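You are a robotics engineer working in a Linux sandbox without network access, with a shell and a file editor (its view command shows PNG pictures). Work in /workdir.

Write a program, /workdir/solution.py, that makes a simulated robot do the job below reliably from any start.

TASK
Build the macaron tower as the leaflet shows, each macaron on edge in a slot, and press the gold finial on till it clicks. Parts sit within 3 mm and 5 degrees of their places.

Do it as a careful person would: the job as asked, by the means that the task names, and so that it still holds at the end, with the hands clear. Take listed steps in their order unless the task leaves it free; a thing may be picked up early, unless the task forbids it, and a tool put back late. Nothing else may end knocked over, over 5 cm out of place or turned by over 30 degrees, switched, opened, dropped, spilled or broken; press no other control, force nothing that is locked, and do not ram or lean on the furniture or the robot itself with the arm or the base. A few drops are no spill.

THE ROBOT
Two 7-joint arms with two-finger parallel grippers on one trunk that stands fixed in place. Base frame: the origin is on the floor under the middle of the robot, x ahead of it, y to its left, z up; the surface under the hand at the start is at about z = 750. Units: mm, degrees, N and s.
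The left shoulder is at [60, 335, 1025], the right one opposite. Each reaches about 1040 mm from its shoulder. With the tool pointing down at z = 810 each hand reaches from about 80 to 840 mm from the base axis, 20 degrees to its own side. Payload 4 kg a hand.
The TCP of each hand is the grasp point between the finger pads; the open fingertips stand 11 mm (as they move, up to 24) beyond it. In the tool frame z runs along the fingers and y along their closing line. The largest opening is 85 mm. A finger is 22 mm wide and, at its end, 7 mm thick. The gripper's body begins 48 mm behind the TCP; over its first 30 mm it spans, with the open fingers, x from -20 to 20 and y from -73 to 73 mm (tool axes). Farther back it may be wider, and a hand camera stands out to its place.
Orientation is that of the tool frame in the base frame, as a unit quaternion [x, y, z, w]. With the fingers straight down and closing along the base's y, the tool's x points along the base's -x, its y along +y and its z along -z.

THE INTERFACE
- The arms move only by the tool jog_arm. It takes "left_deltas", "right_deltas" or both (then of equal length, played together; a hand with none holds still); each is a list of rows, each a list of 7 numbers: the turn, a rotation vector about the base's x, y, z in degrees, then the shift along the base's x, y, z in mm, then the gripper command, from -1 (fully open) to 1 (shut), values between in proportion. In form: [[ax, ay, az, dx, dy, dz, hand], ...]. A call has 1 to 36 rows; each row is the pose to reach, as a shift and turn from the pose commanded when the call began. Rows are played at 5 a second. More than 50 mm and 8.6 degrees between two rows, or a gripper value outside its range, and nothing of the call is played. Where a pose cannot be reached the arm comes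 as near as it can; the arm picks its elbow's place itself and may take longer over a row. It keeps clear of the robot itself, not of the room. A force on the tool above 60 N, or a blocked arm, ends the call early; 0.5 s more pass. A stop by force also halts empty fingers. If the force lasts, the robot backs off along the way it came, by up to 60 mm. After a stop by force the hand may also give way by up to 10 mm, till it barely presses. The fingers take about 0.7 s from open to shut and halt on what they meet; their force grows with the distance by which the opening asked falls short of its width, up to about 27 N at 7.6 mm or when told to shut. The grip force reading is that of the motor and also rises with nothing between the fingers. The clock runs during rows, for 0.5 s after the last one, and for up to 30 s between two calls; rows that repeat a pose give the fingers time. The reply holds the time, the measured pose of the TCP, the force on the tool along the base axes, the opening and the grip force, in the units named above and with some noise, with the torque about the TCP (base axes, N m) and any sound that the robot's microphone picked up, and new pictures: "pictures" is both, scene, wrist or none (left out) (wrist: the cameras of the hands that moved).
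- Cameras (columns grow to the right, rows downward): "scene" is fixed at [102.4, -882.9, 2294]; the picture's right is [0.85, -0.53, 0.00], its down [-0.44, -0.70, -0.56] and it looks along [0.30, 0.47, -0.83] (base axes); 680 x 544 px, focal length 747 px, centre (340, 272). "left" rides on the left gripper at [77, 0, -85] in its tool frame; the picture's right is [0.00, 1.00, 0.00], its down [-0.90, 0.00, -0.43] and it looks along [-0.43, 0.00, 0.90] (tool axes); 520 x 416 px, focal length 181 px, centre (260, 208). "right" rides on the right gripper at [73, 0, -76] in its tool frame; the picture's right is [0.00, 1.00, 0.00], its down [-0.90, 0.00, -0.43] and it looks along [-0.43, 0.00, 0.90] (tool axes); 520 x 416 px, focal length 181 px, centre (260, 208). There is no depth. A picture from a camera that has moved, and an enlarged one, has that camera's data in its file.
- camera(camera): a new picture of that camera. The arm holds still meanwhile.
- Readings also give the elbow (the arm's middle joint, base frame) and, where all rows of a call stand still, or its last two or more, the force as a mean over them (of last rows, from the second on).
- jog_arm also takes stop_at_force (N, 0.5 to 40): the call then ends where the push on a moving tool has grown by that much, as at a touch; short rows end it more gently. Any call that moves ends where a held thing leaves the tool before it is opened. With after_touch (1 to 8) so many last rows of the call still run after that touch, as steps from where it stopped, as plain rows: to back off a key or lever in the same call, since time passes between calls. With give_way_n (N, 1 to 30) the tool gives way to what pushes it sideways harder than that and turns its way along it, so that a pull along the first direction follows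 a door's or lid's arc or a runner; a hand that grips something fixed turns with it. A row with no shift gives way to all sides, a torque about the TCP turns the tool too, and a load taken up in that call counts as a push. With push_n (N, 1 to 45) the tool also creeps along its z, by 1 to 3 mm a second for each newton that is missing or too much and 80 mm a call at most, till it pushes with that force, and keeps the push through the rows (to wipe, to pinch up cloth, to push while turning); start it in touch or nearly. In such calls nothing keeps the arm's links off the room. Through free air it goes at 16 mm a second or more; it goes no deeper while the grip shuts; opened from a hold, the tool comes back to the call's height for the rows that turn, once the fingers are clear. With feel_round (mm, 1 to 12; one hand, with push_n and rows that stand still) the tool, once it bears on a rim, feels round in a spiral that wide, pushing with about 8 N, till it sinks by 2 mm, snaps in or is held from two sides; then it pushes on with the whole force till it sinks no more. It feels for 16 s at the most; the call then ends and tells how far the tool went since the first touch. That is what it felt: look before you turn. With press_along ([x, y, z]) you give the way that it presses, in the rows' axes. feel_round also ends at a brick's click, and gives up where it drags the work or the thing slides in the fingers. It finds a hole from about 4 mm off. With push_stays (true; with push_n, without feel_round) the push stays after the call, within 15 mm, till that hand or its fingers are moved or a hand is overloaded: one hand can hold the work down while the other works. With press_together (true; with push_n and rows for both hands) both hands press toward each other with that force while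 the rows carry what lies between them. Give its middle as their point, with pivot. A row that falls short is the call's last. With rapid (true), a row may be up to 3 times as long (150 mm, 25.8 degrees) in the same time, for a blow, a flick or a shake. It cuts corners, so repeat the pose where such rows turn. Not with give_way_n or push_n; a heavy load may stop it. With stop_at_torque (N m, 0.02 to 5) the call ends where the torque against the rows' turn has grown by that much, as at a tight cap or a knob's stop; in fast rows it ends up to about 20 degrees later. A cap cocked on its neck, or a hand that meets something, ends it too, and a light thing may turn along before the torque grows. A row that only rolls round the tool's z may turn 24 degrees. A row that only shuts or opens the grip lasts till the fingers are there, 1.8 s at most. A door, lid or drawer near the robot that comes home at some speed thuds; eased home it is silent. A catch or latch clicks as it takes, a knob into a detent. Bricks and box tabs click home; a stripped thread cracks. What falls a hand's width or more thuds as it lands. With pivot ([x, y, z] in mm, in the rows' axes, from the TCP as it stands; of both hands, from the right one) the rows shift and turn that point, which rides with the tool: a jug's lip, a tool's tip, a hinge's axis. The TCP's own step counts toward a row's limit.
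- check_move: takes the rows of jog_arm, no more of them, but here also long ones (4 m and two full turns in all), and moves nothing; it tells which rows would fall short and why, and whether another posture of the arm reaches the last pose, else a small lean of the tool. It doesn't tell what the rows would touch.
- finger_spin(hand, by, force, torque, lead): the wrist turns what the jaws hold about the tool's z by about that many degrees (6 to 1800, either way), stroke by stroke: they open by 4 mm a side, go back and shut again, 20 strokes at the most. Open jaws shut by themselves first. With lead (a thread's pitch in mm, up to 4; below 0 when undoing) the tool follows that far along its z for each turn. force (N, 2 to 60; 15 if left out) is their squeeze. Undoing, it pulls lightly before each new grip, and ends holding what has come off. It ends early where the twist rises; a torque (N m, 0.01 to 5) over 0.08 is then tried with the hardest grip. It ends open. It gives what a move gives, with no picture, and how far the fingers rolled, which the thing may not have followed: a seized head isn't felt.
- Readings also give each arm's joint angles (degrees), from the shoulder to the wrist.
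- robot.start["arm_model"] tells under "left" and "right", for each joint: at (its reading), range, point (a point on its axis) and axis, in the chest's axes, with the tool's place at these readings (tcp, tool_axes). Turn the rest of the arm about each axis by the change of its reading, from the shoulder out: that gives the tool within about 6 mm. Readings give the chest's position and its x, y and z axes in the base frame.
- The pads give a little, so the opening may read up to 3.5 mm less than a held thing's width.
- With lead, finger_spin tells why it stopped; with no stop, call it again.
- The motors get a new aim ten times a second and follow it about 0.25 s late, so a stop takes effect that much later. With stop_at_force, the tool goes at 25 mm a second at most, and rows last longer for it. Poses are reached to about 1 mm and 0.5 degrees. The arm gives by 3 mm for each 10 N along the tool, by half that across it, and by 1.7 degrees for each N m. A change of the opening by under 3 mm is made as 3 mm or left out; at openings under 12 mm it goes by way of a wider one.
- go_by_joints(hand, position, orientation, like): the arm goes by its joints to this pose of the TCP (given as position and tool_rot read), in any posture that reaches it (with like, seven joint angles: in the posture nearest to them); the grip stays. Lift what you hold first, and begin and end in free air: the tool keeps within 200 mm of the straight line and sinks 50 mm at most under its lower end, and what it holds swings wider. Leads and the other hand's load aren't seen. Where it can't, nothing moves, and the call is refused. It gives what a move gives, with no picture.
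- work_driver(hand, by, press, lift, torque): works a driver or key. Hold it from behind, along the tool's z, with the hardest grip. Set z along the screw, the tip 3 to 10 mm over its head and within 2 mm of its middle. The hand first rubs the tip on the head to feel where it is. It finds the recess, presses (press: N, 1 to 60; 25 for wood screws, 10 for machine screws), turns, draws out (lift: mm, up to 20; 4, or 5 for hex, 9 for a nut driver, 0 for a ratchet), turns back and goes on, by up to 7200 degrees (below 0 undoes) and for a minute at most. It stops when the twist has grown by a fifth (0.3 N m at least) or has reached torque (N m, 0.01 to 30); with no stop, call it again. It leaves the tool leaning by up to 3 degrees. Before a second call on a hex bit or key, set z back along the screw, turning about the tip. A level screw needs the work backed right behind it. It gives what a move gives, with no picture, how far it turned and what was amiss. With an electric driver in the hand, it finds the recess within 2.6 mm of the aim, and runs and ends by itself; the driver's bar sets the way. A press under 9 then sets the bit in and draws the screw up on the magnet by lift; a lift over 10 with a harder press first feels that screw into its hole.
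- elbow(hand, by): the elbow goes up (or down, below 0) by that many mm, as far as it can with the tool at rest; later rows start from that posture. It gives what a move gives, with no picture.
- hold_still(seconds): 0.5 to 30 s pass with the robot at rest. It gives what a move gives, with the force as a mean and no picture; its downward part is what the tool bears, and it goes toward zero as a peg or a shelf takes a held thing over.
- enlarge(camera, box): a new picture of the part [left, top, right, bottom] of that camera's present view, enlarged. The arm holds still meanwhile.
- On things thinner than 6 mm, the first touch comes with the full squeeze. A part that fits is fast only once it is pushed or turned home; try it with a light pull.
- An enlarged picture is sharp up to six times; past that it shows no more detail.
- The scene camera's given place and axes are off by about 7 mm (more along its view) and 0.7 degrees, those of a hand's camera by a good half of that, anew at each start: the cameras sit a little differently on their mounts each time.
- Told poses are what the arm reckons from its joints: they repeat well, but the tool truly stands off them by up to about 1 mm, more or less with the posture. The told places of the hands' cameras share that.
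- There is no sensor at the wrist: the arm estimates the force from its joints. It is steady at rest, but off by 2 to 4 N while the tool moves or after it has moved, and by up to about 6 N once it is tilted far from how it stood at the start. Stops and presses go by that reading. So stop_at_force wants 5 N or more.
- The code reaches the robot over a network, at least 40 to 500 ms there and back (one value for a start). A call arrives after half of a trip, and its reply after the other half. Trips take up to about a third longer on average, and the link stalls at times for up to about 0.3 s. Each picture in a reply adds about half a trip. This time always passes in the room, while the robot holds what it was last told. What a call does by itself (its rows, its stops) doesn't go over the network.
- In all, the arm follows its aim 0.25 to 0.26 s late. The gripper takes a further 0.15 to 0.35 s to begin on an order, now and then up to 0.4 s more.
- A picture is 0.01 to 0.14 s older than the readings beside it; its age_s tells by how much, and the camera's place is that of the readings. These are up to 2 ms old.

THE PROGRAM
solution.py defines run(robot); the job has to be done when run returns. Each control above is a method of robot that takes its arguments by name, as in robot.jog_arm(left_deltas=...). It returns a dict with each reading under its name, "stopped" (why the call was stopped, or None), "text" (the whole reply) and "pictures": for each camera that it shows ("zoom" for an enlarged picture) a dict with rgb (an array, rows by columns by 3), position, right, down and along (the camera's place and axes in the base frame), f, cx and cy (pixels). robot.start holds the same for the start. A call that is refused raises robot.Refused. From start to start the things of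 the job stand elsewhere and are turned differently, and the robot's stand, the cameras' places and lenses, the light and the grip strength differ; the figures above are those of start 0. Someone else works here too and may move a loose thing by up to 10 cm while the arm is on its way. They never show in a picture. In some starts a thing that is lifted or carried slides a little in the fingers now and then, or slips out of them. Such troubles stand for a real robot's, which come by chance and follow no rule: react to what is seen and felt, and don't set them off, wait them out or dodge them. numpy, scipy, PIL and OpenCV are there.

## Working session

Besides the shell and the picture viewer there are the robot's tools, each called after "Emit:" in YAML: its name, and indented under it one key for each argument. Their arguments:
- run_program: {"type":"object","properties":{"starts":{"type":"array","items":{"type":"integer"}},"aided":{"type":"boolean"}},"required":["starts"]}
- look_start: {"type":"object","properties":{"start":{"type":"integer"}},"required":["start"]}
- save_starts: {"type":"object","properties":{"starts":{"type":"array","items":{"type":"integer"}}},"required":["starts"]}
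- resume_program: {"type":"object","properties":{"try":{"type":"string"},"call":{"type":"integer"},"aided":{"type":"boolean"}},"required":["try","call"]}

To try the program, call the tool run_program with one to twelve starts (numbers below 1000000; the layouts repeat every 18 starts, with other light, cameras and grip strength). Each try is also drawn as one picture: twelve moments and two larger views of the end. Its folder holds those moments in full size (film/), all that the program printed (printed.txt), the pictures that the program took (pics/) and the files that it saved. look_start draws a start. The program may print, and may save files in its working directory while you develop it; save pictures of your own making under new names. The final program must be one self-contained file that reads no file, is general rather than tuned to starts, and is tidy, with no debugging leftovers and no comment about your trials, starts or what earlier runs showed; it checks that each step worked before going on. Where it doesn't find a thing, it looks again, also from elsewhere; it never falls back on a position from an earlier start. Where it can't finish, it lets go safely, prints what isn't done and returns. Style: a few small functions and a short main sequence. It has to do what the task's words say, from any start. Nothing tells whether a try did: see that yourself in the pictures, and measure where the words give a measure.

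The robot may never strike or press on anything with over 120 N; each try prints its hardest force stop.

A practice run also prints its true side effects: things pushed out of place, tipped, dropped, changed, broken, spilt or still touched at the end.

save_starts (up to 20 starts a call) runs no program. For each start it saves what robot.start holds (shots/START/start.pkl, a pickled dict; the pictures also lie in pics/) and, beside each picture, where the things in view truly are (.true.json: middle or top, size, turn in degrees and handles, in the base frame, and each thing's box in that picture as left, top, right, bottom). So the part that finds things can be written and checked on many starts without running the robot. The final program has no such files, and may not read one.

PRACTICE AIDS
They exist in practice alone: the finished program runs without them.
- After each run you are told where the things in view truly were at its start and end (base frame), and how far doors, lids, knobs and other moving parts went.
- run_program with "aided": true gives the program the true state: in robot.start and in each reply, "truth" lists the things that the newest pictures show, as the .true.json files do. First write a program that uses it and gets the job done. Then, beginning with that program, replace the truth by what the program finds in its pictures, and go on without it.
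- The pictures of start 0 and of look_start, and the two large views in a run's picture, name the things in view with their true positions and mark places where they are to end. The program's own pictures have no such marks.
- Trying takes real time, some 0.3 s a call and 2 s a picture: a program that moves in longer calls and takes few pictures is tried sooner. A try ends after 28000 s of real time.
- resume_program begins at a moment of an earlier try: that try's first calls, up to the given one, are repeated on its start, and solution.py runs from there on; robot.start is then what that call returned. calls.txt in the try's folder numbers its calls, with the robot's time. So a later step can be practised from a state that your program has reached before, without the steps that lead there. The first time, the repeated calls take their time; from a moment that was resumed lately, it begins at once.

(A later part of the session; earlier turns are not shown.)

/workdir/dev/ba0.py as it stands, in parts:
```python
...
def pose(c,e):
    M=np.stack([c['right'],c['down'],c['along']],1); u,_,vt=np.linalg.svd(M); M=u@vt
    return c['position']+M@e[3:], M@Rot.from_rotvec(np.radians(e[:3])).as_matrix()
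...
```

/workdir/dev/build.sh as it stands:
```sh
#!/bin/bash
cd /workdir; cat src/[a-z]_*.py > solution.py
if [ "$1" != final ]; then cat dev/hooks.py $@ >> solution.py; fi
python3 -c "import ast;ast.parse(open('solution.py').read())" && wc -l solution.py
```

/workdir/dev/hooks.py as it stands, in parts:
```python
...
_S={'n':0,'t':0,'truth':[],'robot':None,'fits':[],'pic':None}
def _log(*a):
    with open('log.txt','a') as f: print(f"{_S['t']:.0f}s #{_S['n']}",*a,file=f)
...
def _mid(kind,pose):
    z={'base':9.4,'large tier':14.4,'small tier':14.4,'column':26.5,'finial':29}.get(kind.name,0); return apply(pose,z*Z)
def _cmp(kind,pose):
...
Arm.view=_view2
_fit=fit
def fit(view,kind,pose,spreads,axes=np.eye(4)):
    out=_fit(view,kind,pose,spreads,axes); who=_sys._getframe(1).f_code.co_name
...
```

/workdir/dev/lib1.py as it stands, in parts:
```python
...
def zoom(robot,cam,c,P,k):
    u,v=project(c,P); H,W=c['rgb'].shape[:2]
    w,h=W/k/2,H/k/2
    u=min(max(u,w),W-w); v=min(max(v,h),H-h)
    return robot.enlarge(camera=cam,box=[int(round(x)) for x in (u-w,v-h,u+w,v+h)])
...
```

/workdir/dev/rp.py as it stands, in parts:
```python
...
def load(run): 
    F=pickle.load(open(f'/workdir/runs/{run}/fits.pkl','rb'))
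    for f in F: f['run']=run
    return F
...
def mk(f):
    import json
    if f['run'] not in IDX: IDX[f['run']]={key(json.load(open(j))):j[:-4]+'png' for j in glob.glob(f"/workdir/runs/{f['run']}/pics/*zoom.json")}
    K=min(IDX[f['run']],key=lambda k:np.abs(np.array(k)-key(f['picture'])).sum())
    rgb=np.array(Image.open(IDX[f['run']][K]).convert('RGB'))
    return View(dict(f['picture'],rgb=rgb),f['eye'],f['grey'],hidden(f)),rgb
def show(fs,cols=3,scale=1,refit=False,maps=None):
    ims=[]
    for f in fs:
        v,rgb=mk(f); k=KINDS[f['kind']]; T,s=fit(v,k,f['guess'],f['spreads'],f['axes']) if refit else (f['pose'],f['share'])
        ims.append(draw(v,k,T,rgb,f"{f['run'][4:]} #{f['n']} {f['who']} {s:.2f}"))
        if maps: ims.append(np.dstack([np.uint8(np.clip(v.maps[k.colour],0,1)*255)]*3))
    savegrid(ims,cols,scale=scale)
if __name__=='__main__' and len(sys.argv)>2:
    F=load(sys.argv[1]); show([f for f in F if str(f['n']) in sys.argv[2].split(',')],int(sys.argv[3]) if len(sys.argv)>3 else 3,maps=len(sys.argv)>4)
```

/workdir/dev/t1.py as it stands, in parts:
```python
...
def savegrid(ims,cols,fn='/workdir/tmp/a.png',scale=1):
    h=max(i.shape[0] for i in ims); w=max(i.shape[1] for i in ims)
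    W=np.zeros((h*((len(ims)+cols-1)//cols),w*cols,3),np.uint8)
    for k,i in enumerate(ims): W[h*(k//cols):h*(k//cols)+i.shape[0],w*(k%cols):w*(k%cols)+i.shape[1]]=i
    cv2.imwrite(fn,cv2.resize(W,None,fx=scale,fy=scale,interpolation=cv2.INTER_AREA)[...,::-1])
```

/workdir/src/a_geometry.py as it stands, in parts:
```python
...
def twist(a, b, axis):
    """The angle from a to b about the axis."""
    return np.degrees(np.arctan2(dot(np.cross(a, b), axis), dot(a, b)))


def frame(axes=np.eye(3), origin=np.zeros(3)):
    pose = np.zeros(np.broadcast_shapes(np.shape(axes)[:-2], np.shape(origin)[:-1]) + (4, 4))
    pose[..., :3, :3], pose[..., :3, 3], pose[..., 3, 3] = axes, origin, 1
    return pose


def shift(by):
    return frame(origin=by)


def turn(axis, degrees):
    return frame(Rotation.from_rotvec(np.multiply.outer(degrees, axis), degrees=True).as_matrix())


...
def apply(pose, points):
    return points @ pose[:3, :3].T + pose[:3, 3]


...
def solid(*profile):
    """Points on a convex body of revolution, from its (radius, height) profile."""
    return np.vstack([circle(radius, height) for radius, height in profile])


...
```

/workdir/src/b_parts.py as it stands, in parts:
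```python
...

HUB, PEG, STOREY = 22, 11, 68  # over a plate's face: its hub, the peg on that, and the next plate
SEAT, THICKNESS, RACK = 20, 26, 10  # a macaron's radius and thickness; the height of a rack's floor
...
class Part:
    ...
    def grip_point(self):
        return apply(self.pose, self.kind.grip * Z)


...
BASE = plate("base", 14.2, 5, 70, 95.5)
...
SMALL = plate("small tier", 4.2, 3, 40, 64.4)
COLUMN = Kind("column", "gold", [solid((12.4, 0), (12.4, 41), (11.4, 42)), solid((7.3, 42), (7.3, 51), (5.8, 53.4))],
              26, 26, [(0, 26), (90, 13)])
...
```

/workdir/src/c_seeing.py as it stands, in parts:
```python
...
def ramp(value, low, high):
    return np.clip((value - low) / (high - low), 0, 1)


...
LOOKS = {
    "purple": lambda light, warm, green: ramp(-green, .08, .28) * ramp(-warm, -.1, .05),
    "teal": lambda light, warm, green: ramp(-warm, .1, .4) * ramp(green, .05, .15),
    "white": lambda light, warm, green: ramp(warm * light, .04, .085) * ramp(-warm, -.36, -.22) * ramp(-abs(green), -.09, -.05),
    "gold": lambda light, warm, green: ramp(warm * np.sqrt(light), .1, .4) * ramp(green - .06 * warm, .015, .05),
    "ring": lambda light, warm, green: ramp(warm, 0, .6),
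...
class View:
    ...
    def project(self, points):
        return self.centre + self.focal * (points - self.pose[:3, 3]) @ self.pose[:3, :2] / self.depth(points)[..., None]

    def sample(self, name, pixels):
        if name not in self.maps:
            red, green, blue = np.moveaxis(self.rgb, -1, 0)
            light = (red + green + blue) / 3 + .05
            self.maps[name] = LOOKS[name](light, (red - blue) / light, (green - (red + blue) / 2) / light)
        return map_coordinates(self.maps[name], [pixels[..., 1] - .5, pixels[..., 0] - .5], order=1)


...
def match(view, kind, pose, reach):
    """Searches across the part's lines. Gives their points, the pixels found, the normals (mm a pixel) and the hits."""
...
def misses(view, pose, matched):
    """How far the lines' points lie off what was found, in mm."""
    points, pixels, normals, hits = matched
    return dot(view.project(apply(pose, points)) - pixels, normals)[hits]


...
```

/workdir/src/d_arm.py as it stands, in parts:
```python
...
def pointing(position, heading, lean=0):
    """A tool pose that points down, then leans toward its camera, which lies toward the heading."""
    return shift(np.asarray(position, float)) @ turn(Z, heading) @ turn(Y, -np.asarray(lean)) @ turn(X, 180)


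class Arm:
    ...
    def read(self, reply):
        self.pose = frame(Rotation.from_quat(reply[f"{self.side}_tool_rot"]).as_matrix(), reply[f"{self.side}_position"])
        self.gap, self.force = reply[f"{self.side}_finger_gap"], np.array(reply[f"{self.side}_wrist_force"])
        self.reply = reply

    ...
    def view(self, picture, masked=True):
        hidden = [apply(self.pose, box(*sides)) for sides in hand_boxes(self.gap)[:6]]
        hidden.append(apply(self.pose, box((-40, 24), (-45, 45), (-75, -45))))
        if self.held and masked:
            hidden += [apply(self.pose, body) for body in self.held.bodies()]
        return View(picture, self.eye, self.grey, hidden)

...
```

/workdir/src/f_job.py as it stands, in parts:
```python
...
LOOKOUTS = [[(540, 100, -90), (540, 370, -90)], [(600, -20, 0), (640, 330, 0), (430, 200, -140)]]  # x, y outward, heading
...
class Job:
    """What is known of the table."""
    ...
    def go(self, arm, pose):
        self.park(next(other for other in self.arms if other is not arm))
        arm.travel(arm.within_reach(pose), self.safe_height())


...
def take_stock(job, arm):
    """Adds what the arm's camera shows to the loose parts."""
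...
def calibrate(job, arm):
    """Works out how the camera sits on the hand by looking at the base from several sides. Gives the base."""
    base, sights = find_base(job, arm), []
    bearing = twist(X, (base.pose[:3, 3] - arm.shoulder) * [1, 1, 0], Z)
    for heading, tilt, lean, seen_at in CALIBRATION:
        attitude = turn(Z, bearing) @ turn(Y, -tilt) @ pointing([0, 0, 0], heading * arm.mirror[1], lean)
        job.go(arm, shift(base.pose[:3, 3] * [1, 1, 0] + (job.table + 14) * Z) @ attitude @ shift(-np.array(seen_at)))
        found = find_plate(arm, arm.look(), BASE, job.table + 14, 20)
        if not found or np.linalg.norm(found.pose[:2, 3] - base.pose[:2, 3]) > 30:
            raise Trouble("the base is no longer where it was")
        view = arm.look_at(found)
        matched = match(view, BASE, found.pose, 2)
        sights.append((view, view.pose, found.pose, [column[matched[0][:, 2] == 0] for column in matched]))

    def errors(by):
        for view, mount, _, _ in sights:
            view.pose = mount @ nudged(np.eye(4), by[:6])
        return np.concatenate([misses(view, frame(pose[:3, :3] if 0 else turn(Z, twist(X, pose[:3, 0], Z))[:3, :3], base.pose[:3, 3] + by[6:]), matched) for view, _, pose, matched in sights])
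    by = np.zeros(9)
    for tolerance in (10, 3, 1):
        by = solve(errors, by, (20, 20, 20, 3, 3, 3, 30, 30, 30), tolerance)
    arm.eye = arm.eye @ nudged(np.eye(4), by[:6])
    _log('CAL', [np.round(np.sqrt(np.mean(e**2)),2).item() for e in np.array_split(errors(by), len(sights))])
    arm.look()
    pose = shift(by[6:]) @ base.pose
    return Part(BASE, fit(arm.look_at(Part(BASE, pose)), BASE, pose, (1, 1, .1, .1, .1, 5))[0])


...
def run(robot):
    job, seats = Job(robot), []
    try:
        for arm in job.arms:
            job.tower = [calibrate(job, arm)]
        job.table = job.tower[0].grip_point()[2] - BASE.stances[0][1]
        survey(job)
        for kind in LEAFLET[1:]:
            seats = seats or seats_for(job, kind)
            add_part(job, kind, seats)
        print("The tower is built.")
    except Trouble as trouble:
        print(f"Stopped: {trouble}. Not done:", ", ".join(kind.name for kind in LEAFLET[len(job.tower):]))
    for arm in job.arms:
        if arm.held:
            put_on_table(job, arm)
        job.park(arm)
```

```bash
cd /workdir && python3 - <<'E'
import re
def sub(fn,a,b,cnt=1):
    s=open(fn).read(); assert a in s,(fn,a); open(fn,'w').write(s.replace(a,b) if cnt==0 else s.replace(a,b,cnt))
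sub('src/b_parts.py','HUB, PEG, STOREY = 22, 11, 68','HUB, PEG, STOREY = 20, 13, 64')
sub('src/b_parts.py','solid((12.4, 0), (12.4, 41), (11.4, 42)), solid((7.3, 42), (7.3, 51), (5.8, 53.4))','solid((12.6, 0), (12.6, 40)), solid((7.3, 40), (7.3, 51), (5.8, 53))')
sub('src/f_job.py',"""        return np.concatenate([misses(view, frame(pose[:3, :3] if 0 else turn(Z, twist(X, pose[:3, 0], Z))[:3, :3], base.pose[:3, 3] + by[6:]), matched) for view, _, pose, matched in sights])""",
"""        return np.concatenate([misses(view, shift(by[6:]) @ pose, matched) for view, _, pose, matched in sights])""")
sub('src/f_job.py',"sights.append((view, view.pose, found.pose, [","sights.append((view, view.pose, shift(base.pose[:3, 3]) @ turn(Z, twist(X, found.pose[:3, 0], Z)), [")
sub('src/f_job.py',"    _log('CAL', [np.round(np.sqrt(np.mean(e**2)),2).item() for e in np.array_split(errors(by), len(sights))])\n","")
sub('src/f_job.py',"        job.table = job.tower[0].grip_point()[2] - BASE.stances[0][1]\n","")
s=open('dev/hooks.py').read()
s=s.replace("z={'base':9.4,'large tier':14.4,'small tier':14.4,","z={'base':9.4,'large tier':14.4,'small tier':14.4,")
s=s.replace("_fit=fit\n","""_look=Arm.look
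def _look2(self):
    v=_look(self); _S['fits'].append(dict(who='wide',caller=_sys._getframe(1).f_code.co_name,truth=list(_S['truth']),**v.src)); return v
Arm.look=_look2
_fit=fit
""")
open('dev/hooks.py','w').write(s)
open('dev/survey_only.py','w').write('''
def _run(robot):
    job=Job(robot)
    for arm in job.arms: job.tower=[calibrate(job,arm)]
    for arm in job.arms:
        for x,y,heading in LOOKOUTS[0]:
            job.loose=[]
            job.go(arm, pointing(arm.mirror * [x, y, job.table + 320], heading * arm.mirror[1])); take_stock(job,arm)
''')
E
dev/build.sh dev/survey_only.py
```

```text
941 solution.py
```

Emit:
run_program:
  starts: [1,2,3,4,5,6,7,9]
  aided: true

```text
start 1: the program ran to its end; ended at 146 s after 152 calls; force stops 0; side effects: none; picture: runs/011_start1/film.png
truly, at the start (base frame, mm): tower base middle [510.0, -61.0, 773.0], turned -98.0 degrees; tower column middle [471.0, 127.0, 776.0], turned -66.0 degrees; large tier middle [834.0, 288.0, 768.0], turned 123.0 degrees; tower column middle [409.0, -442.0, 776.0], turned 105.0 degrees; small tier middle [745.0, -240.0, 768.0], turned 100.0 degrees; purple macaron middle [551.0, 210.0, 780.0], turned 9.0 degrees; purple macaron middle [481.0, -307.0, 780.0], turned 20.0 degrees; purple macaron middle [641.0, 107.0, 780.0], turned 9.0 degrees; purple macaron middle [531.0, -227.0, 780.0], turned 20.0 degrees; purple macaron middle [568.0, 95.0, 780.0], turned 9.0 degrees; teal macaron middle [550.0, -281.0, 780.0], turned 20.0 degrees; teal macaron middle [560.0, 153.0, 780.0], turned 9.0 degrees; teal macaron middle [624.0, 221.0, 780.0], turned 9.0 degrees; teal macaron middle [501.0, -361.0, 780.0], turned 20.0 degrees; white macaron middle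 [461.0, -252.0, 780.0], turned 20.0 degrees; white macaron middle [633.0, 164.0, 780.0], turned 9.0 degrees
truly, at the end (base frame, mm): tower base middle [510.0, -61.0, 773.0], turned -98.0 degrees; tower column middle [471.0, 127.0, 776.0], turned -66.0 degrees; large tier middle [834.0, 288.0, 768.0], turned 123.0 degrees; tower column middle [409.0, -442.0, 776.0], turned 105.0 degrees; small tier middle [745.0, -240.0, 768.0], turned 100.0 degrees; purple macaron middle [551.0, 210.0, 780.0], turned 9.0 degrees; purple macaron middle [481.0, -307.0, 780.0], turned 20.0 degrees; purple macaron middle [531.0, -227.0, 780.0], turned 20.0 degrees; teal macaron middle [550.0, -281.0, 780.0], turned 20.0 degrees; teal macaron middle [560.0, 153.0, 780.0], turned 9.0 degrees; teal macaron middle [624.0, 221.0, 780.0], turned 9.0 degrees; teal macaron middle [501.0, -361.0, 780.0], turned 20.0 degrees; white macaron middle [461.0, -252.0, 780.0], turned 20.0 degrees; white macaron middle [633.0, 164.0, 780.0], turned 9.0 degrees; white macaron middle [570.0, -336.0, 780.0], turned 20.0 degrees; tower finial middle [682.0, -529.0, 765.0], turned 18.0 degrees

start 2: the program ran to its end; ended at 165 s after 151 calls; force stops 0; side effects: none; picture: runs/011_start2/film.png
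truly, at the start (base frame, mm): tower base middle [690.0, 49.0, 773.0], turned -176.0 degrees; tower column middle [523.0, 388.0, 776.0], turned 75.0 degrees; large tier middle [833.0, 389.0, 768.0], turned 18.0 degrees; tower column middle [402.0, -264.0, 776.0], turned -7.0 degrees; small tier middle [854.0, -261.0, 768.0], turned 154.0 degrees; purple macaron middle [553.0, 318.0, 780.0], turned 0.0 degrees; purple macaron middle [557.0, -190.0, 780.0], turned -33.0 degrees; purple macaron middle [627.0, 202.0, 780.0], turned 0.0 degrees; purple macaron middle [650.0, -181.0, 780.0], turned -33.0 degrees; purple macaron middle [553.0, 202.0, 780.0], turned 0.0 degrees; teal macaron middle [619.0, -229.0, 780.0], turned -33.0 degrees; teal macaron middle [553.0, 260.0, 780.0], turned 0.0 degrees; teal macaron middle [627.0, 318.0, 780.0], turned 0.0 degrees; teal macaron middle [525.0, -238.0, 780.0], turned -33.0 degrees; white macaron middle [588.0, -141.0, 780.0], turned -33.0 degrees; white macaron middle [627.0, 260.0, 780.0], turned 0.0 degrees
truly, at the end (base frame, mm): tower base middle [690.0, 49.0, 773.0], turned -176.0 degrees; tower column middle [523.0, 388.0, 776.0], turned 75.0 degrees; large tier middle [833.0, 389.0, 768.0], turned 18.0 degrees; tower column middle [402.0, -264.0, 776.0], turned -7.0 degrees; small tier middle [854.0, -261.0, 768.0], turned 154.0 degrees; purple macaron middle [553.0, 318.0, 780.0], turned 0.0 degrees; purple macaron middle [557.0, -190.0, 780.0], turned -33.0 degrees; purple macaron middle [627.0, 202.0, 780.0], turned 0.0 degrees; purple macaron middle [650.0, -181.0, 780.0], turned -33.0 degrees; purple macaron middle [553.0, 202.0, 780.0], turned 0.0 degrees; teal macaron middle [619.0, -229.0, 780.0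], turned -33.0 degrees; teal macaron middle [553.0, 260.0, 780.0], turned 0.0 degrees; teal macaron middle [627.0, 318.0, 780.0], turned 0.0 degrees; teal macaron middle [525.0, -238.0, 780.0], turned -33.0 degrees; white macaron middle [588.0, -141.0, 780.0], turned -33.0 degrees; white macaron middle [627.0, 260.0, 780.0], turned 0.0 degrees

start 3: the program ran to its end; ended at 191 s after 152 calls; force stops 0; side effects: none; picture: runs/011_start3/film.png
truly, at the start (base frame, mm): tower base middle [625.0, -61.0, 773.0], turned 93.0 degrees; tower column middle [508.0, 101.0, 776.0], turned 44.0 degrees; large tier middle [876.0, 292.0, 768.0], turned -11.0 degrees; tower column middle [502.0, -448.0, 776.0], turned -142.0 degrees; small tier middle [684.0, -271.0, 768.0], turned 75.0 degrees; purple macaron middle [598.0, 213.0, 780.0], turned -3.0 degrees; purple macaron middle [456.0, -290.0, 780.0], turned 4.0 degrees; purple macaron middle [667.0, 93.0, 780.0], turned -3.0 degrees; purple macaron middle [526.0, -227.0, 780.0], turned 4.0 degrees; purple macaron middle [593.0, 97.0, 780.0], turned -3.0 degrees; teal macaron middle [530.0, -285.0, 780.0], turned 4.0 degrees; teal macaron middle [595.0, 155.0, 780.0], turned -3.0 degrees; teal macaron middle [672.0, 209.0, 780.0], turned -3.0 degrees; teal macaron middle [461.0, -348.0, 780.0], turned 4.0 degrees; white macaron middle [452.0, -232.0, 780.0], turned 4.0 degrees; white macaron middle [669.0, 151.0, 780.0], turned -3.0 degrees
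truly, at the end (base frame, mm): tower base middle [625.0, -61.0, 773.0], turned 93.0 degrees; tower column middle [508.0, 101.0, 776.0], turned 44.0 degrees; large tier middle [876.0, 292.0, 768.0], turned -11.0 degrees; tower column middle [502.0, -448.0, 776.0], turned -142.0 degrees; small tier middle [684.0, -271.0, 768.0], turned 75.0 degrees; purple macaron middle [598.0, 213.0, 780.0], turned -3.0 degrees; purple macaron middle [456.0, -290.0, 780.0], turned 4.0 degrees; purple macaron middle [667.0, 93.0, 780.0], turned -3.0 degrees; purple macaron middle [526.0, -227.0, 780.0], turned 4.0 degrees; purple macaron middle [593.0, 97.0, 780.0], turned -3.0 degrees; teal macaron middle [530.0, -285.0, 780.0], turned 4.0 degrees; teal macaron middle [595.0, 155.0, 780.0], turned -3.0 degrees; teal macaron middle [672.0, 209.0, 780.0], turned -3.0 degrees; teal macaron middle [461.0, -348.0, 780.0], turned 4.0 degrees; white macaron middle [452.0, -232.0, 780.0], turned 4.0 degrees; white macaron middle [669.0, 151.0, 780.0], turned -3.0 degrees

start 4: the program ran to its end; ended at 193 s after 146 calls; force stops 0; side effects: none; picture: runs/011_start4/film.png
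truly, at the start (base frame, mm): tower base middle [574.0, -3.0, 773.0], turned -100.0 degrees; tower column middle [739.0, 282.0, 776.0], turned -176.0 degrees; large tier middle [815.0, 93.0, 768.0], turned -79.0 degrees; tower column middle [676.0, -419.0, 776.0], turned 96.0 degrees; small tier middle [798.0, -327.0, 768.0], turned -75.0 degrees; purple macaron middle [594.0, 298.0, 780.0], turned -7.0 degrees; purple macaron middle [566.0, -221.0, 780.0], turned -2.0 degrees; purple macaron middle [653.0, 174.0, 780.0], turned -7.0 degrees; purple macaron middle [642.0, -165.0, 780.0], turned -2.0 degrees; purple macaron middle [580.0, 183.0, 780.0], turned -7.0 degrees; teal macaron middle [640.0, -223.0, 780.0], turned -2.0 degrees; teal macaron middle [587.0, 241.0, 780.0], turned -7.0 degrees; teal macaron middle [668.0, 289.0, 780.0], turned -7.0 degrees; teal macaron middle [564.0, -278.0, 780.0], turned -2.0 degrees; white macaron middle [568.0, -163.0, 780.0], turned -2.0 degrees; white macaron middle [660.0, 231.0, 780.0], turned -7.0 degrees
truly, at the end (base frame, mm): tower base middle [574.0, -3.0, 773.0], turned -100.0 degrees; tower column middle [739.0, 282.0, 776.0], turned -176.0 degrees; large tier middle [815.0, 93.0, 768.0], turned -79.0 degrees; tower column middle [676.0, -419.0, 776.0], turned 96.0 degrees; small tier middle [798.0, -327.0, 768.0], turned -75.0 degrees; purple macaron middle [594.0, 298.0, 780.0], turned -7.0 degrees; purple macaron middle [566.0, -221.0, 780.0], turned -2.0 degrees; purple macaron middle [653.0, 174.0, 780.0], turned -7.0 degrees; purple macaron middle [642.0, -165.0, 780.0], turned -2.0 degrees; purple macaron middle [580.0, 183.0, 780.0], turned -7.0 degrees; teal macaron middle [640.0, -223.0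, 780.0], turned -2.0 degrees; teal macaron middle [587.0, 241.0, 780.0], turned -7.0 degrees; teal macaron middle [668.0, 289.0, 780.0], turned -7.0 degrees; teal macaron middle [564.0, -278.0, 780.0], turned -2.0 degrees; white macaron middle [568.0, -163.0, 780.0], turned -2.0 degrees; white macaron middle [660.0, 231.0, 780.0], turned -7.0 degrees

start 5: the program ran to its end; ended at 158 s after 152 calls; force stops 0; side effects: none; picture: runs/011_start5/film.png
truly, at the start (base frame, mm): tower base middle [649.0, 0.0, 773.0], turned -86.0 degrees; tower column middle [478.0, 115.0, 776.0], turned 92.0 degrees; large tier middle [807.0, 357.0, 768.0], turned 156.0 degrees; tower column middle [727.0, -179.0, 776.0], turned -166.0 degrees; small tier middle [774.0, -359.0, 768.0], turned 1.0 degrees; purple macaron middle [569.0, 290.0, 780.0], turned -10.0 degrees; purple macaron middle [464.0, -243.0, 780.0], turned 18.0 degrees; purple macaron middle [621.0, 163.0, 780.0], turned -10.0 degrees; purple macaron middle [516.0, -165.0, 780.0], turned 18.0 degrees; purple macaron middle [548.0, 176.0, 780.0], turned -10.0 degrees; teal macaron middle [534.0, -221.0, 780.0], turned 18.0 degrees; teal macaron middle [558.0, 233.0, 780.0], turned -10.0 degrees; teal macaron middle [642.0, 277.0, 780.0], turned -10.0 degrees; teal macaron middle [481.0, -298.0, 780.0], turned 18.0 degrees; white macaron middle [446.0, -188.0, 780.0], turned 18.0 degrees; white macaron middle [631.0, 220.0, 780.0], turned -10.0 degrees
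truly, at the end (base frame, mm): tower base middle [649.0, 0.0, 773.0], turned -86.0 degrees; tower column middle [478.0, 115.0, 776.0], turned 92.0 degrees; large tier middle [807.0, 357.0, 768.0], turned 156.0 degrees; tower column middle [727.0, -179.0, 776.0], turned -166.0 degrees; small tier middle [774.0, -359.0, 768.0], turned 1.0 degrees; purple macaron middle [569.0, 290.0, 780.0], turned -10.0 degrees; purple macaron middle [464.0, -243.0, 780.0], turned 18.0 degrees; purple macaron middle [621.0, 163.0, 780.0], turned -10.0 degrees; purple macaron middle [516.0, -165.0, 780.0], turned 18.0 degrees; purple macaron middle [548.0, 176.0, 780.0], turned -10.0 degrees; teal macaron middle [534.0, -221.0, 780.0], turned 18.0 degrees; teal macaron middle [558.0, 233.0, 780.0], turned -10.0 degrees; teal macaron middle [642.0, 277.0, 780.0], turned -10.0 degrees; teal macaron middle [481.0, -298.0, 780.0], turned 18.0 degrees; white macaron middle [446.0, -188.0, 780.0], turned 18.0 degrees; white macaron middle [631.0, 220.0, 780.0], turned -10.0 degrees

start 6: the program ran to its end; ended at 171 s after 150 calls; force stops 0; side effects: none; picture: runs/011_start6/film.png
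truly, at the start (base frame, mm): tower base middle [654.0, 44.0, 773.0], turned -91.0 degrees; tower column middle [480.0, 49.0, 776.0], turned -98.0 degrees; large tier middle [778.0, 384.0, 768.0], turned 99.0 degrees; tower column middle [386.0, -331.0, 776.0], turned -59.0 degrees; small tier middle [740.0, -155.0, 768.0], turned -94.0 degrees; purple macaron middle [480.0, 328.0, 780.0], turned -18.0 degrees; purple macaron middle [499.0, -172.0, 780.0], turned -4.0 degrees; purple macaron middle [514.0, 195.0, 780.0], turned -18.0 degrees; purple macaron middle [577.0, -119.0, 780.0], turned -4.0 degrees; purple macaron middle [444.0, 218.0, 780.0], turned -18.0 degrees; teal macaron middle [573.0, -177.0, 780.0], turned -4.0 degrees; teal macaron middle [462.0, 273.0, 780.0], turned -18.0 degrees; teal macaron middle [550.0, 305.0, 780.0], turned -18.0 degrees; teal macaron middle [495.0, -230.0, 780.0], turned -4.0 degrees; white macaron middle [503.0, -114.0, 780.0], turned -4.0 degrees; white macaron middle [532.0, 250.0, 780.0], turned -18.0 degrees
truly, at the end (base frame, mm): tower base middle [654.0, 44.0, 773.0], turned -91.0 degrees; tower column middle [480.0, 49.0, 776.0], turned -98.0 degrees; large tier middle [778.0, 384.0, 768.0], turned 99.0 degrees; tower column middle [386.0, -331.0, 776.0], turned -59.0 degrees; small tier middle [740.0, -155.0, 768.0], turned -94.0 degrees; purple macaron middle [480.0, 328.0, 780.0], turned -18.0 degrees; purple macaron middle [499.0, -172.0, 780.0], turned -4.0 degrees; purple macaron middle [514.0, 195.0, 780.0], turned -18.0 degrees; purple macaron middle [577.0, -119.0, 780.0], turned -4.0 degrees; purple macaron middle [444.0, 218.0, 780.0], turned -18.0 degrees; teal macaron middle [573.0, -177.0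, 780.0], turned -4.0 degrees; teal macaron middle [462.0, 273.0, 780.0], turned -18.0 degrees; teal macaron middle [550.0, 305.0, 780.0], turned -18.0 degrees; teal macaron middle [495.0, -230.0, 780.0], turned -4.0 degrees; white macaron middle [503.0, -114.0, 780.0], turned -4.0 degrees; white macaron middle [532.0, 250.0, 780.0], turned -18.0 degrees

start 7: the program ran to its end; ended at 170 s after 154 calls; force stops 0; side effects: none; picture: runs/011_start7/film.png
truly, at the start (base frame, mm): tower base middle [612.0, -49.0, 773.0], turned -89.0 degrees; tower column middle [528.0, 335.0, 776.0], turned -113.0 degrees; large tier middle [801.0, 275.0, 768.0], turned -24.0 degrees; tower column middle [698.0, -550.0, 776.0], turned 13.0 degrees; small tier middle [828.0, -391.0, 768.0], turned -135.0 degrees; purple macaron middle [532.0, 230.0, 780.0], turned -10.0 degrees; purple macaron middle [452.0, -297.0, 780.0], turned 34.0 degrees; purple macaron middle [584.0, 103.0, 780.0], turned -10.0 degrees; purple macaron middle [480.0, -208.0, 780.0], turned 34.0 degrees; purple macaron middle [512.0, 116.0, 780.0], turned -10.0 degrees; teal macaron middle [513.0, -256.0, 780.0], turned 34.0 degrees; teal macaron middle [522.0, 173.0, 780.0], turned -10.0 degrees; teal macaron middle [605.0, 217.0, 780.0], turned -10.0 degrees; teal macaron middle [484.0, -345.0, 780.0], turned 34.0 degrees; white macaron middle [419.0, -249.0, 780.0], turned 34.0 degrees; white macaron middle [595.0, 160.0, 780.0], turned -10.0 degrees
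truly, at the end (base frame, mm): tower base middle [612.0, -49.0, 773.0], turned -89.0 degrees; tower column middle [528.0, 335.0, 776.0], turned -113.0 degrees; large tier middle [801.0, 275.0, 768.0], turned -24.0 degrees; tower column middle [698.0, -550.0, 776.0], turned 13.0 degrees; small tier middle [828.0, -391.0, 768.0], turned -135.0 degrees; purple macaron middle [532.0, 230.0, 780.0], turned -10.0 degrees; purple macaron middle [452.0, -297.0, 780.0], turned 34.0 degrees; purple macaron middle [584.0, 103.0, 780.0], turned -10.0 degrees; purple macaron middle [480.0, -208.0, 780.0], turned 34.0 degrees; purple macaron middle [512.0, 116.0, 780.0], turned -10.0 degrees; teal macaron middle [513.0, -256.0, 780.0], turned 34.0 degrees; teal macaron middle [522.0, 173.0, 780.0], turned -10.0 degrees; teal macaron middle [605.0, 217.0, 780.0], turned -10.0 degrees; teal macaron middle [484.0, -345.0, 780.0], turned 34.0 degrees; white macaron middle [419.0, -249.0, 780.0], turned 34.0 degrees; white macaron middle [595.0, 160.0, 780.0], turned -10.0 degrees

start 9: the program ran to its end; ended at 193 s after 154 calls; force stops 0; side effects: none; picture: runs/011_start9/film.png
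truly, at the start (base frame, mm): tower base middle [595.0, -15.0, 773.0], turned 88.0 degrees; tower column middle [687.0, 387.0, 776.0], turned -25.0 degrees; large tier middle [865.0, 342.0, 768.0], turned -82.0 degrees; tower column middle [489.0, -381.0, 776.0], turned 93.0 degrees; small tier middle [769.0, -319.0, 768.0], turned 5.0 degrees; purple macaron middle [572.0, 286.0, 780.0], turned 4.0 degrees; purple macaron middle [527.0, -257.0, 780.0], turned -5.0 degrees; purple macaron middle [653.0, 175.0, 780.0], turned 4.0 degrees; purple macaron middle [606.0, -207.0, 780.0], turned -5.0 degrees; purple macaron middle [579.0, 170.0, 780.0], turned 4.0 degrees; teal macaron middle [601.0, -264.0, 780.0], turned -5.0 degrees; teal macaron middle [576.0, 228.0, 780.0], turned 4.0 degrees; teal macaron middle [646.0, 291.0, 780.0], turned 4.0 degrees; teal macaron middle [522.0, -315.0, 780.0], turned -5.0 degrees; white macaron middle [533.0, -200.0, 780.0], turned -5.0 degrees; white macaron middle [649.0, 233.0, 780.0], turned 4.0 degrees
truly, at the end (base frame, mm): tower base middle [595.0, -15.0, 773.0], turned 88.0 degrees; tower column middle [687.0, 387.0, 776.0], turned -25.0 degrees; large tier middle [865.0, 342.0, 768.0], turned -82.0 degrees; tower column middle [489.0, -381.0, 776.0], turned 93.0 degrees; small tier middle [769.0, -319.0, 768.0], turned 5.0 degrees; purple macaron middle [572.0, 286.0, 780.0], turned 4.0 degrees; purple macaron middle [527.0, -257.0, 780.0], turned -5.0 degrees; purple macaron middle [653.0, 175.0, 780.0], turned 4.0 degrees; purple macaron middle [606.0, -207.0, 780.0], turned -5.0 degrees; purple macaron middle [579.0, 170.0, 780.0], turned 4.0 degrees; teal macaron middle [601.0, -264.0, 780.0], turned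 -5.0 degrees; teal macaron middle [576.0, 228.0, 780.0], turned 4.0 degrees; teal macaron middle [646.0, 291.0, 780.0], turned 4.0 degrees; teal macaron middle [522.0, -315.0, 780.0], turned -5.0 degrees; white macaron middle [533.0, -200.0, 780.0], turned -5.0 degrees; white macaron middle [649.0, 233.0, 780.0], turned 4.0 degrees
```

```bash
cd /workdir && python3 - <<'E'
s=open('dev/rp.py').read()
s=s.replace('''pics/*zoom.json")}''','''pics/*.json") if 'scene' not in j and 'true' not in j}''')
s=s.replace("show([f for f in F if str(f['n']) in sys.argv[2].split(',')]","show([f for f in F if f['who']!='wide' and str(f['n']) in sys.argv[2].split(',')]")
open('dev/rp.py','w').write(s)
open('dev/h.py','w').write('''exec(open('/workdir/dev/rp.py').read().split("if __name__")[0])\n''')
E
grep -h CALIBRATE runs/011_*/log.txt | cut -c1-170
cat > dev/q.py <<'E'
exec(open('/workdir/dev/h.py').read())
LOOKS['wood']=lambda light,warm,green: ramp(warm,.2,.4)*ramp(-green,-.14,-.08)*ramp(green,-.06,-.02)
ims=[]
for s in (1,3,5,7):
    F=[f for f in load(f'011_start{s}') if f['who']=='wide' and f['caller']=='take_stock']
    for f in (F[0],F[2]):
        v,rgb=mk(f)
        for look in ('wood','white'): v.sample(look,np.zeros((1,2)))
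        ims.append(rgb[:300]); ims.append(np.uint8(np.dstack([v.maps['wood'],v.maps['white'],v.maps['white']])*255)[:300])
savegrid(ims,4,scale=.8)
E
python3 dev/q.py | cut -c1-260
```

```text
54s #37 CALIBRATE [ 1.  -0.7 -5.  -0.4  0.2 -0. ] base [510.2 -59.8 773.3] tilt 0.1 az -84 yaw 172.4 | err [0.2 1.2 0.3] tyaw -98.0 ttilt 0 dyaw 0.4 cpu 1.8
104s #75 CALIBRATE [ 1.3  0.3  2.1 -0.  -0.2  0.1] base [510.  -61.1 774.6] tilt 0.0 az -131 yaw 172.5 | err [ 0.  -0.1  1.6] tyaw -98.0 ttilt 0 dyaw 0.5 cpu 1.8
57s #37 CALIBRATE [ 1.3 -0.9 -8.   0.3 -0.3  0.2] base [689.1  49.9 772.4] tilt 0.1 az -74 yaw 165.9 | err [-0.9  0.9 -0.6] tyaw -176.0 ttilt 0 dyaw -0.1 cpu 1.8
110s #75 CALIBRATE [-3.3  0.7 -3.5 -0.2 -0.3 -0.4] base [690.9  48.9 774.6] tilt 0.0 az -128 yaw 165.8 | err [ 0.9 -0.1  1.6] tyaw -176.0 ttilt 0 dyaw -0.2 cpu 1.9
62s #37 CALIBRATE [-2.8 -0.4  6.  -0.3 -0.1 -0. ] base [624.6 -61.1 772.6] tilt 0.0 az -122 yaw 147.5 | err [-0.4 -0.1 -0.4] tyaw 93.0 ttilt 0 dyaw 0.5 cpu 1.7
123s #75 CALIBRATE [ 1.2 -0.9  6.4  0.2 -0.4 -0. ] base [624.4 -60.7 773.9] tilt 0.0 az -151 yaw 147.4 | err [-0.6  0.3  0.9] tyaw 93.0 ttilt 0 dyaw 0.4 cpu 1.7
64s #37 CALIBRATE [ 0.5 -0.6  2.1 -0.  -0.4  0.2] base [575.   -3.9 773.3] tilt 0.1 az -97 yaw 169.8 | err [ 1.  -0.9  0.3] tyaw -100.0 ttilt 0 dyaw -0.2 cpu 1.8
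125s #75 CALIBRATE [-0.2  1.6  3.5  0.3  0.1 -0.5] base [574.   -3.3 774.4] tilt 0.0 az -136 yaw 169.8 | err [-0.  -0.3  1.4] tyaw -100.0 ttilt 0 dyaw -0.2 cpu 1.8
56s #37 CALIBRATE [-2.2  3.   5.8  0.1 -0.1 -0.2] base [648.6   0.2 773.9] tilt 0.1 az -96 yaw -176.1 | err [-0.4  0.2  0.9] tyaw -86.0 ttilt 0 dyaw -0.1 cpu 1.7
108s #75 CALIBRATE [-0.4 -0.2 -5.8 -0.4  0.2 -0.1] base [650.    1.4 774. ] tilt 0.1 az -80 yaw -176.2 | err [1.  1.4 1. ] tyaw -86.0 ttilt 0 dyaw -0.2 cpu 1.8
58s #37 CALIBRATE [-1.8  1.4  3.9  0.   0.4 -0.2] base [653.2  43.6 773.2] tilt 0.1 az -137 yaw 179.1 | err [-0.8 -0.4  0.2] tyaw -91.0 ttilt 0 dyaw 0.1 cpu 1.8
114s #75 CALIBRATE [-4.5  1.8  1.6 -0.3  0.3 -0. ] base [654.2  44.9 773.9] tilt 0.0 az -101 yaw 179.4 | err [0.2 0.9 0.9] tyaw -91.0 ttilt 0 dyaw 0.4 cpu 1.7
59s #37 CALIBRATE [ 2.1 -3.3  2.9 -0.1 -0.2  0.1] base [611.8 -47.5 772.8] tilt 0.1 az -69 yaw -178.8 | err [-0.2  1.5 -0.2] tyaw -89.0 ttilt 0 dyaw 0.2 cpu 1.9
114s #75 CALIBRATE [-1.6  3.8  2.8 -0.4 -0.1  0.5] base [613.9 -48.5 775.1] tilt 0.1 az -85 yaw -178.8 | err [1.9 0.5 2.1] tyaw -89.0 ttilt 0 dyaw 0.2 cpu 1.8
64s #37 CALIBRATE [ 0.7 -0.8  2.6  0.8  0.   0.1] base [594.7 -15.2 774. ] tilt 0.1 az -130 yaw -146.5 | err [-0.3 -0.2  1. ] tyaw 88.0 ttilt 0 dyaw -0.5 cpu 1.8
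124s #75 CALIBRATE [ 3.7 -3.7 -4.3 -0.2 -0.1 -0. ] base [595.  -15.6 774.3] tilt 0.0 az -111 yaw -146.4 | err [ 0.  -0.6  1.3] tyaw 88.0 ttilt 0 dyaw -0.4 cpu 1.7
```

View /workdir/tmp/a.png

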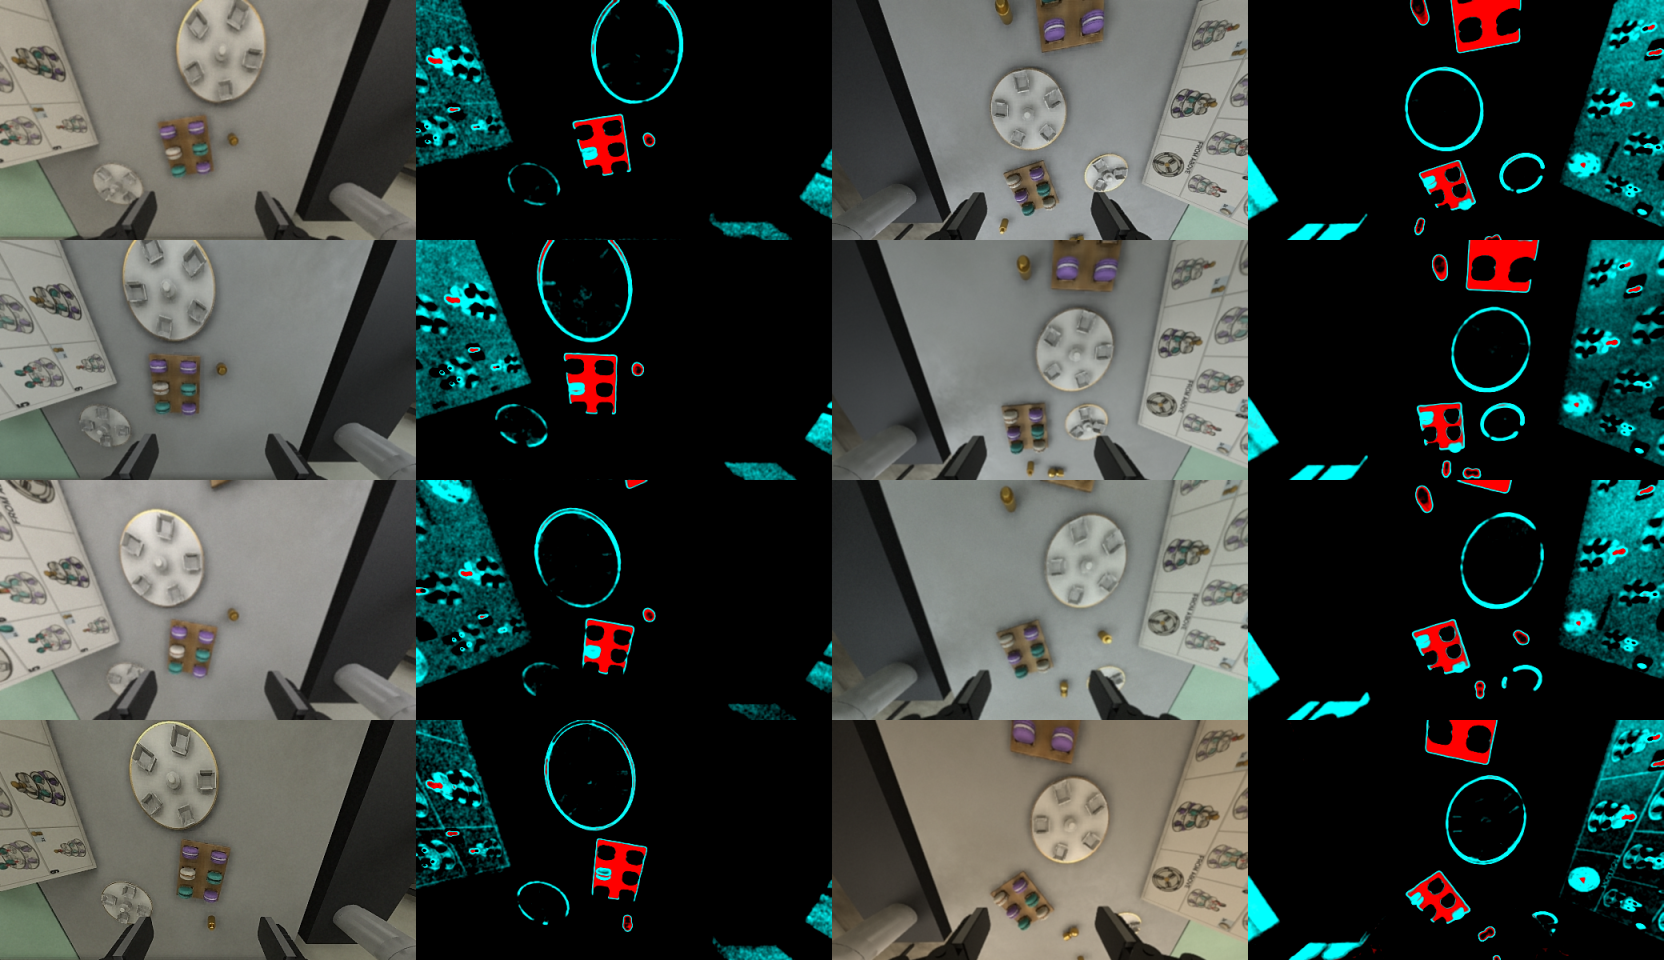

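```bash
cd /workdir && cat > dev/q.py <<'E'
exec(open('/workdir/dev/h.py').read())
import collections
R=collections.defaultdict(list)
def feats(v,k,T):
    out=[]
    m=match(v,k,T,2); e=np.full(len(m[0]),9.); e[m[3]]=misses(v,T,m)
    px=v.project(apply(T,np.vstack(k.solids))); hull=cv2.convexHull(np.float32(px))[:,0]; c=hull.mean(0)
    ins=np.vstack([c+(hull-c)*s for s in (.3,.5,.7,.85)]); outs=np.vstack([c+(hull-c)*s for s in (1.15,1.3,1.45)])
    return [v.sample(k.colour,ins).mean(),v.sample(k.colour,outs).mean()]
for s in (1,2,3,4,5,6,7,9):
    F=load(f'011_start{s}'); TT=[t for f in F if f['who']=='wide' for t in f['truth']]+[f['true'] for f in F if f.get('true')]
    for f in F:
        if f['who']!='see' or f['n']<76: continue
        k=KINDS[f['kind']]; p=apply(f['pose'],{'column':26.5,'finial':29}.get(k.name,0)*Z)
        d=min([np.linalg.norm((np.array(t['centre'])-p)[:2]) for t in TT if k.name in t['name']]+[999])
        v,rgb=mk(f); ft=feats(v,k,f['pose']) if not k.slots else [0,0]
        R[k.name,d<15].append((f['share'],ft[0]-ft[1],ft[0],ft[1],s,f['n']))
for key in sorted(R):
    a=np.array(R[key]); print(key,len(a),'share',np.percentile(a[:,0],[0,5,50,95,100]),'contrast',np.percentile(a[:,1],[0,5,50,95,100]))
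    w=a[np.argsort(a[:,0]*(1 if key[1] else -1))[:4]]; print('     ',' | '.join(f'{x[0]:.2f} {x[1]:.2f} s{x[4]:.0f}#{x[5]:.0f}' for x in w))
E
python3 dev/q.py 2>&1| cut -c1-260
```

```text
('column', np.False_) 4 share [0.18 0.2  0.32 0.51 0.53] contrast [0.   0.02 0.33 0.61 0.62]
      0.53 0.53 s1#133 | 0.36 0.62 s5#152 | 0.29 0.00 s4#132 | 0.18 0.12 s7#98
('column', np.True_) 32 share [0.54 0.6  0.72 1.   1.  ] contrast [0.5  0.73 0.94 1.   1.  ]
      0.54 0.50 s1#110 | 0.60 0.83 s3#97 | 0.61 0.88 s6#98 | 0.62 0.87 s1#132
('finial', False) 17 share [0.29 0.31 0.98 1.   1.  ] contrast [0.02 0.03 1.   1.   1.  ]
      1.00 1.00 s2#139 | 1.00 1.00 s2#97 | 1.00 1.00 s4#93 | 1.00 1.00 s5#151
('large tier', np.False_) 20 share [0.09 0.12 0.16 0.2  0.47] contrast [0. 0. 0. 0. 0.]
      0.47 0.00 s1#137 | 0.19 0.00 s1#114 | 0.18 0.00 s1#80 | 0.17 0.00 s5#114
('large tier', np.True_) 12 share [0.81 0.81 0.84 0.93 1.  ] contrast [0. 0. 0. 0. 0.]
      0.81 0.00 s1#100 | 0.81 0.00 s3#80 | 0.82 0.00 s6#101 | 0.83 0.00 s5#100
('purple macaron', np.True_) 80 share [0.6  0.65 0.8  0.89 0.92] contrast [0.78 0.8  0.84 0.96 0.97]
      0.60 0.81 s4#137 | 0.62 0.84 s7#121 | 0.64 0.78 s5#137 | 0.65 0.86 s2#144
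('small tier', np.False_) 16 share [0.04 0.05 0.12 0.37 0.4 ] contrast [0. 0. 0. 0. 0.]
      0.40 0.00 s4#98 | 0.36 0.00 s2#102 | 0.16 0.00 s7#102 | 0.16 0.00 s9#101
('small tier', np.True_) 16 share [0.83 0.86 0.9  0.99 1.  ] contrast [0. 0. 0. 0. 0.]
      0.83 0.00 s2#143 | 0.87 0.00 s1#115 | 0.87 0.00 s2#123 | 0.87 0.00 s3#139
('teal macaron', np.True_) 64 share [0.65 0.67 0.84 0.9  0.93] contrast [0.75 0.82 0.85 0.96 0.97]
      0.65 0.90 s2#86 | 0.66 0.89 s5#85 | 0.67 0.89 s4#85 | 0.67 0.87 s3#122
('white macaron', np.False_) 227 share [0.07 0.12 0.31 0.73 0.83] contrast [-0.12 -0.03  0.1   0.62  0.94]
      0.83 0.76 s3#144 | 0.81 0.65 s4#142 | 0.81 0.67 s5#121 | 0.80 0.63 s9#126
('white macaron', np.True_) 35 share [0.59 0.61 0.69 0.83 0.84] contrast [0.55 0.6  0.76 0.82 0.85]
      0.59 0.82 s4#87 | 0.61 0.79 s9#127 | 0.61 0.79 s4#121 | 0.62 0.81 s3#124
```

```bash
cd /workdir && cat >> dev/q.py <<'E'
print('----')
a=np.array(R['white macaron',False]); a=a[(a[:,0]>.42)|(a[:,1]>.4)]
print(' | '.join(f'{x[0]:.2f} {x[1]:.2f} s{x[4]:.0f}#{x[5]:.0f}' for x in a[np.argsort(-a[:,0])]))
sel=[(1,133),(1,110),(5,152),(3,97)]
show([f for s,n in sel for f in load(f'011_start{s}') if f['n']==n and f['who']=='see'],4,scale=.75,maps=True)
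E
python3 dev/q.py 2>&1| sed -n '/----/,$p' | cut -c1-1200
```

```text
----
0.83 0.76 s3#144 | 0.81 0.65 s4#142 | 0.81 0.67 s5#121 | 0.80 0.63 s9#126 | 0.80 0.61 s9#149 | 0.79 0.68 s7#126 | 0.78 0.79 s2#149 | 0.78 0.94 s5#142 | 0.76 0.63 s6#126 | 0.75 0.72 s2#128 | 0.74 0.64 s3#123 | 0.74 0.52 s4#120 | 0.71 0.80 s6#146 | 0.70 0.72 s7#145 | 0.62 -0.05 s7#133 | 0.54 0.26 s7#128 | 0.53 0.25 s6#148 | 0.52 0.28 s6#135 | 0.51 0.23 s3#128 | 0.49 0.36 s6#147 | 0.49 0.19 s5#89 | 0.49 0.16 s2#91 | 0.48 0.49 s1#105 | 0.47 0.32 s9#148 | 0.47 0.13 s5#125 | 0.47 0.31 s9#89 | 0.45 0.33 s9#146 | 0.45 0.09 s2#115 | 0.45 0.13 s9#135 | 0.45 0.31 s5#143 | 0.44 0.41 s6#109 | 0.44 0.40 s9#88 | 0.44 0.15 s5#129 | 0.43 0.08 s7#93 | 0.43 0.24 s6#132 | 0.43 0.09 s7#108 | 0.43 0.36 s5#88 | 0.42 0.44 s7#106 | 0.36 0.58 s5#107 | 0.34 0.48 s4#122 | 0.31 0.50 s9#107
Traceback (most recent call last):
  File "/workdir/dev/q.py", line 25, in <module>
    show([f for s,n in sel for f in load(f'011_start{s}') if f['n']==n and f['who']=='see'],4,scale=.75,maps=True)
    ~~~~^^^^^^^^^^^^^^^^^^^^^^^^^^^^^^^^^^^^^^^^^^^^^^^^^^^^^^^^^^^^^^^^^^^^^^^^^^^^^^^^^^^^^^^^^^^^^^^^^^^^^^^^^^
  File "<string>", line 23, in show
  File "<string>", line 17, in mk
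  File "<string>", line 17, in <lambda>
TypeError: 'tuple' object is not callable
```

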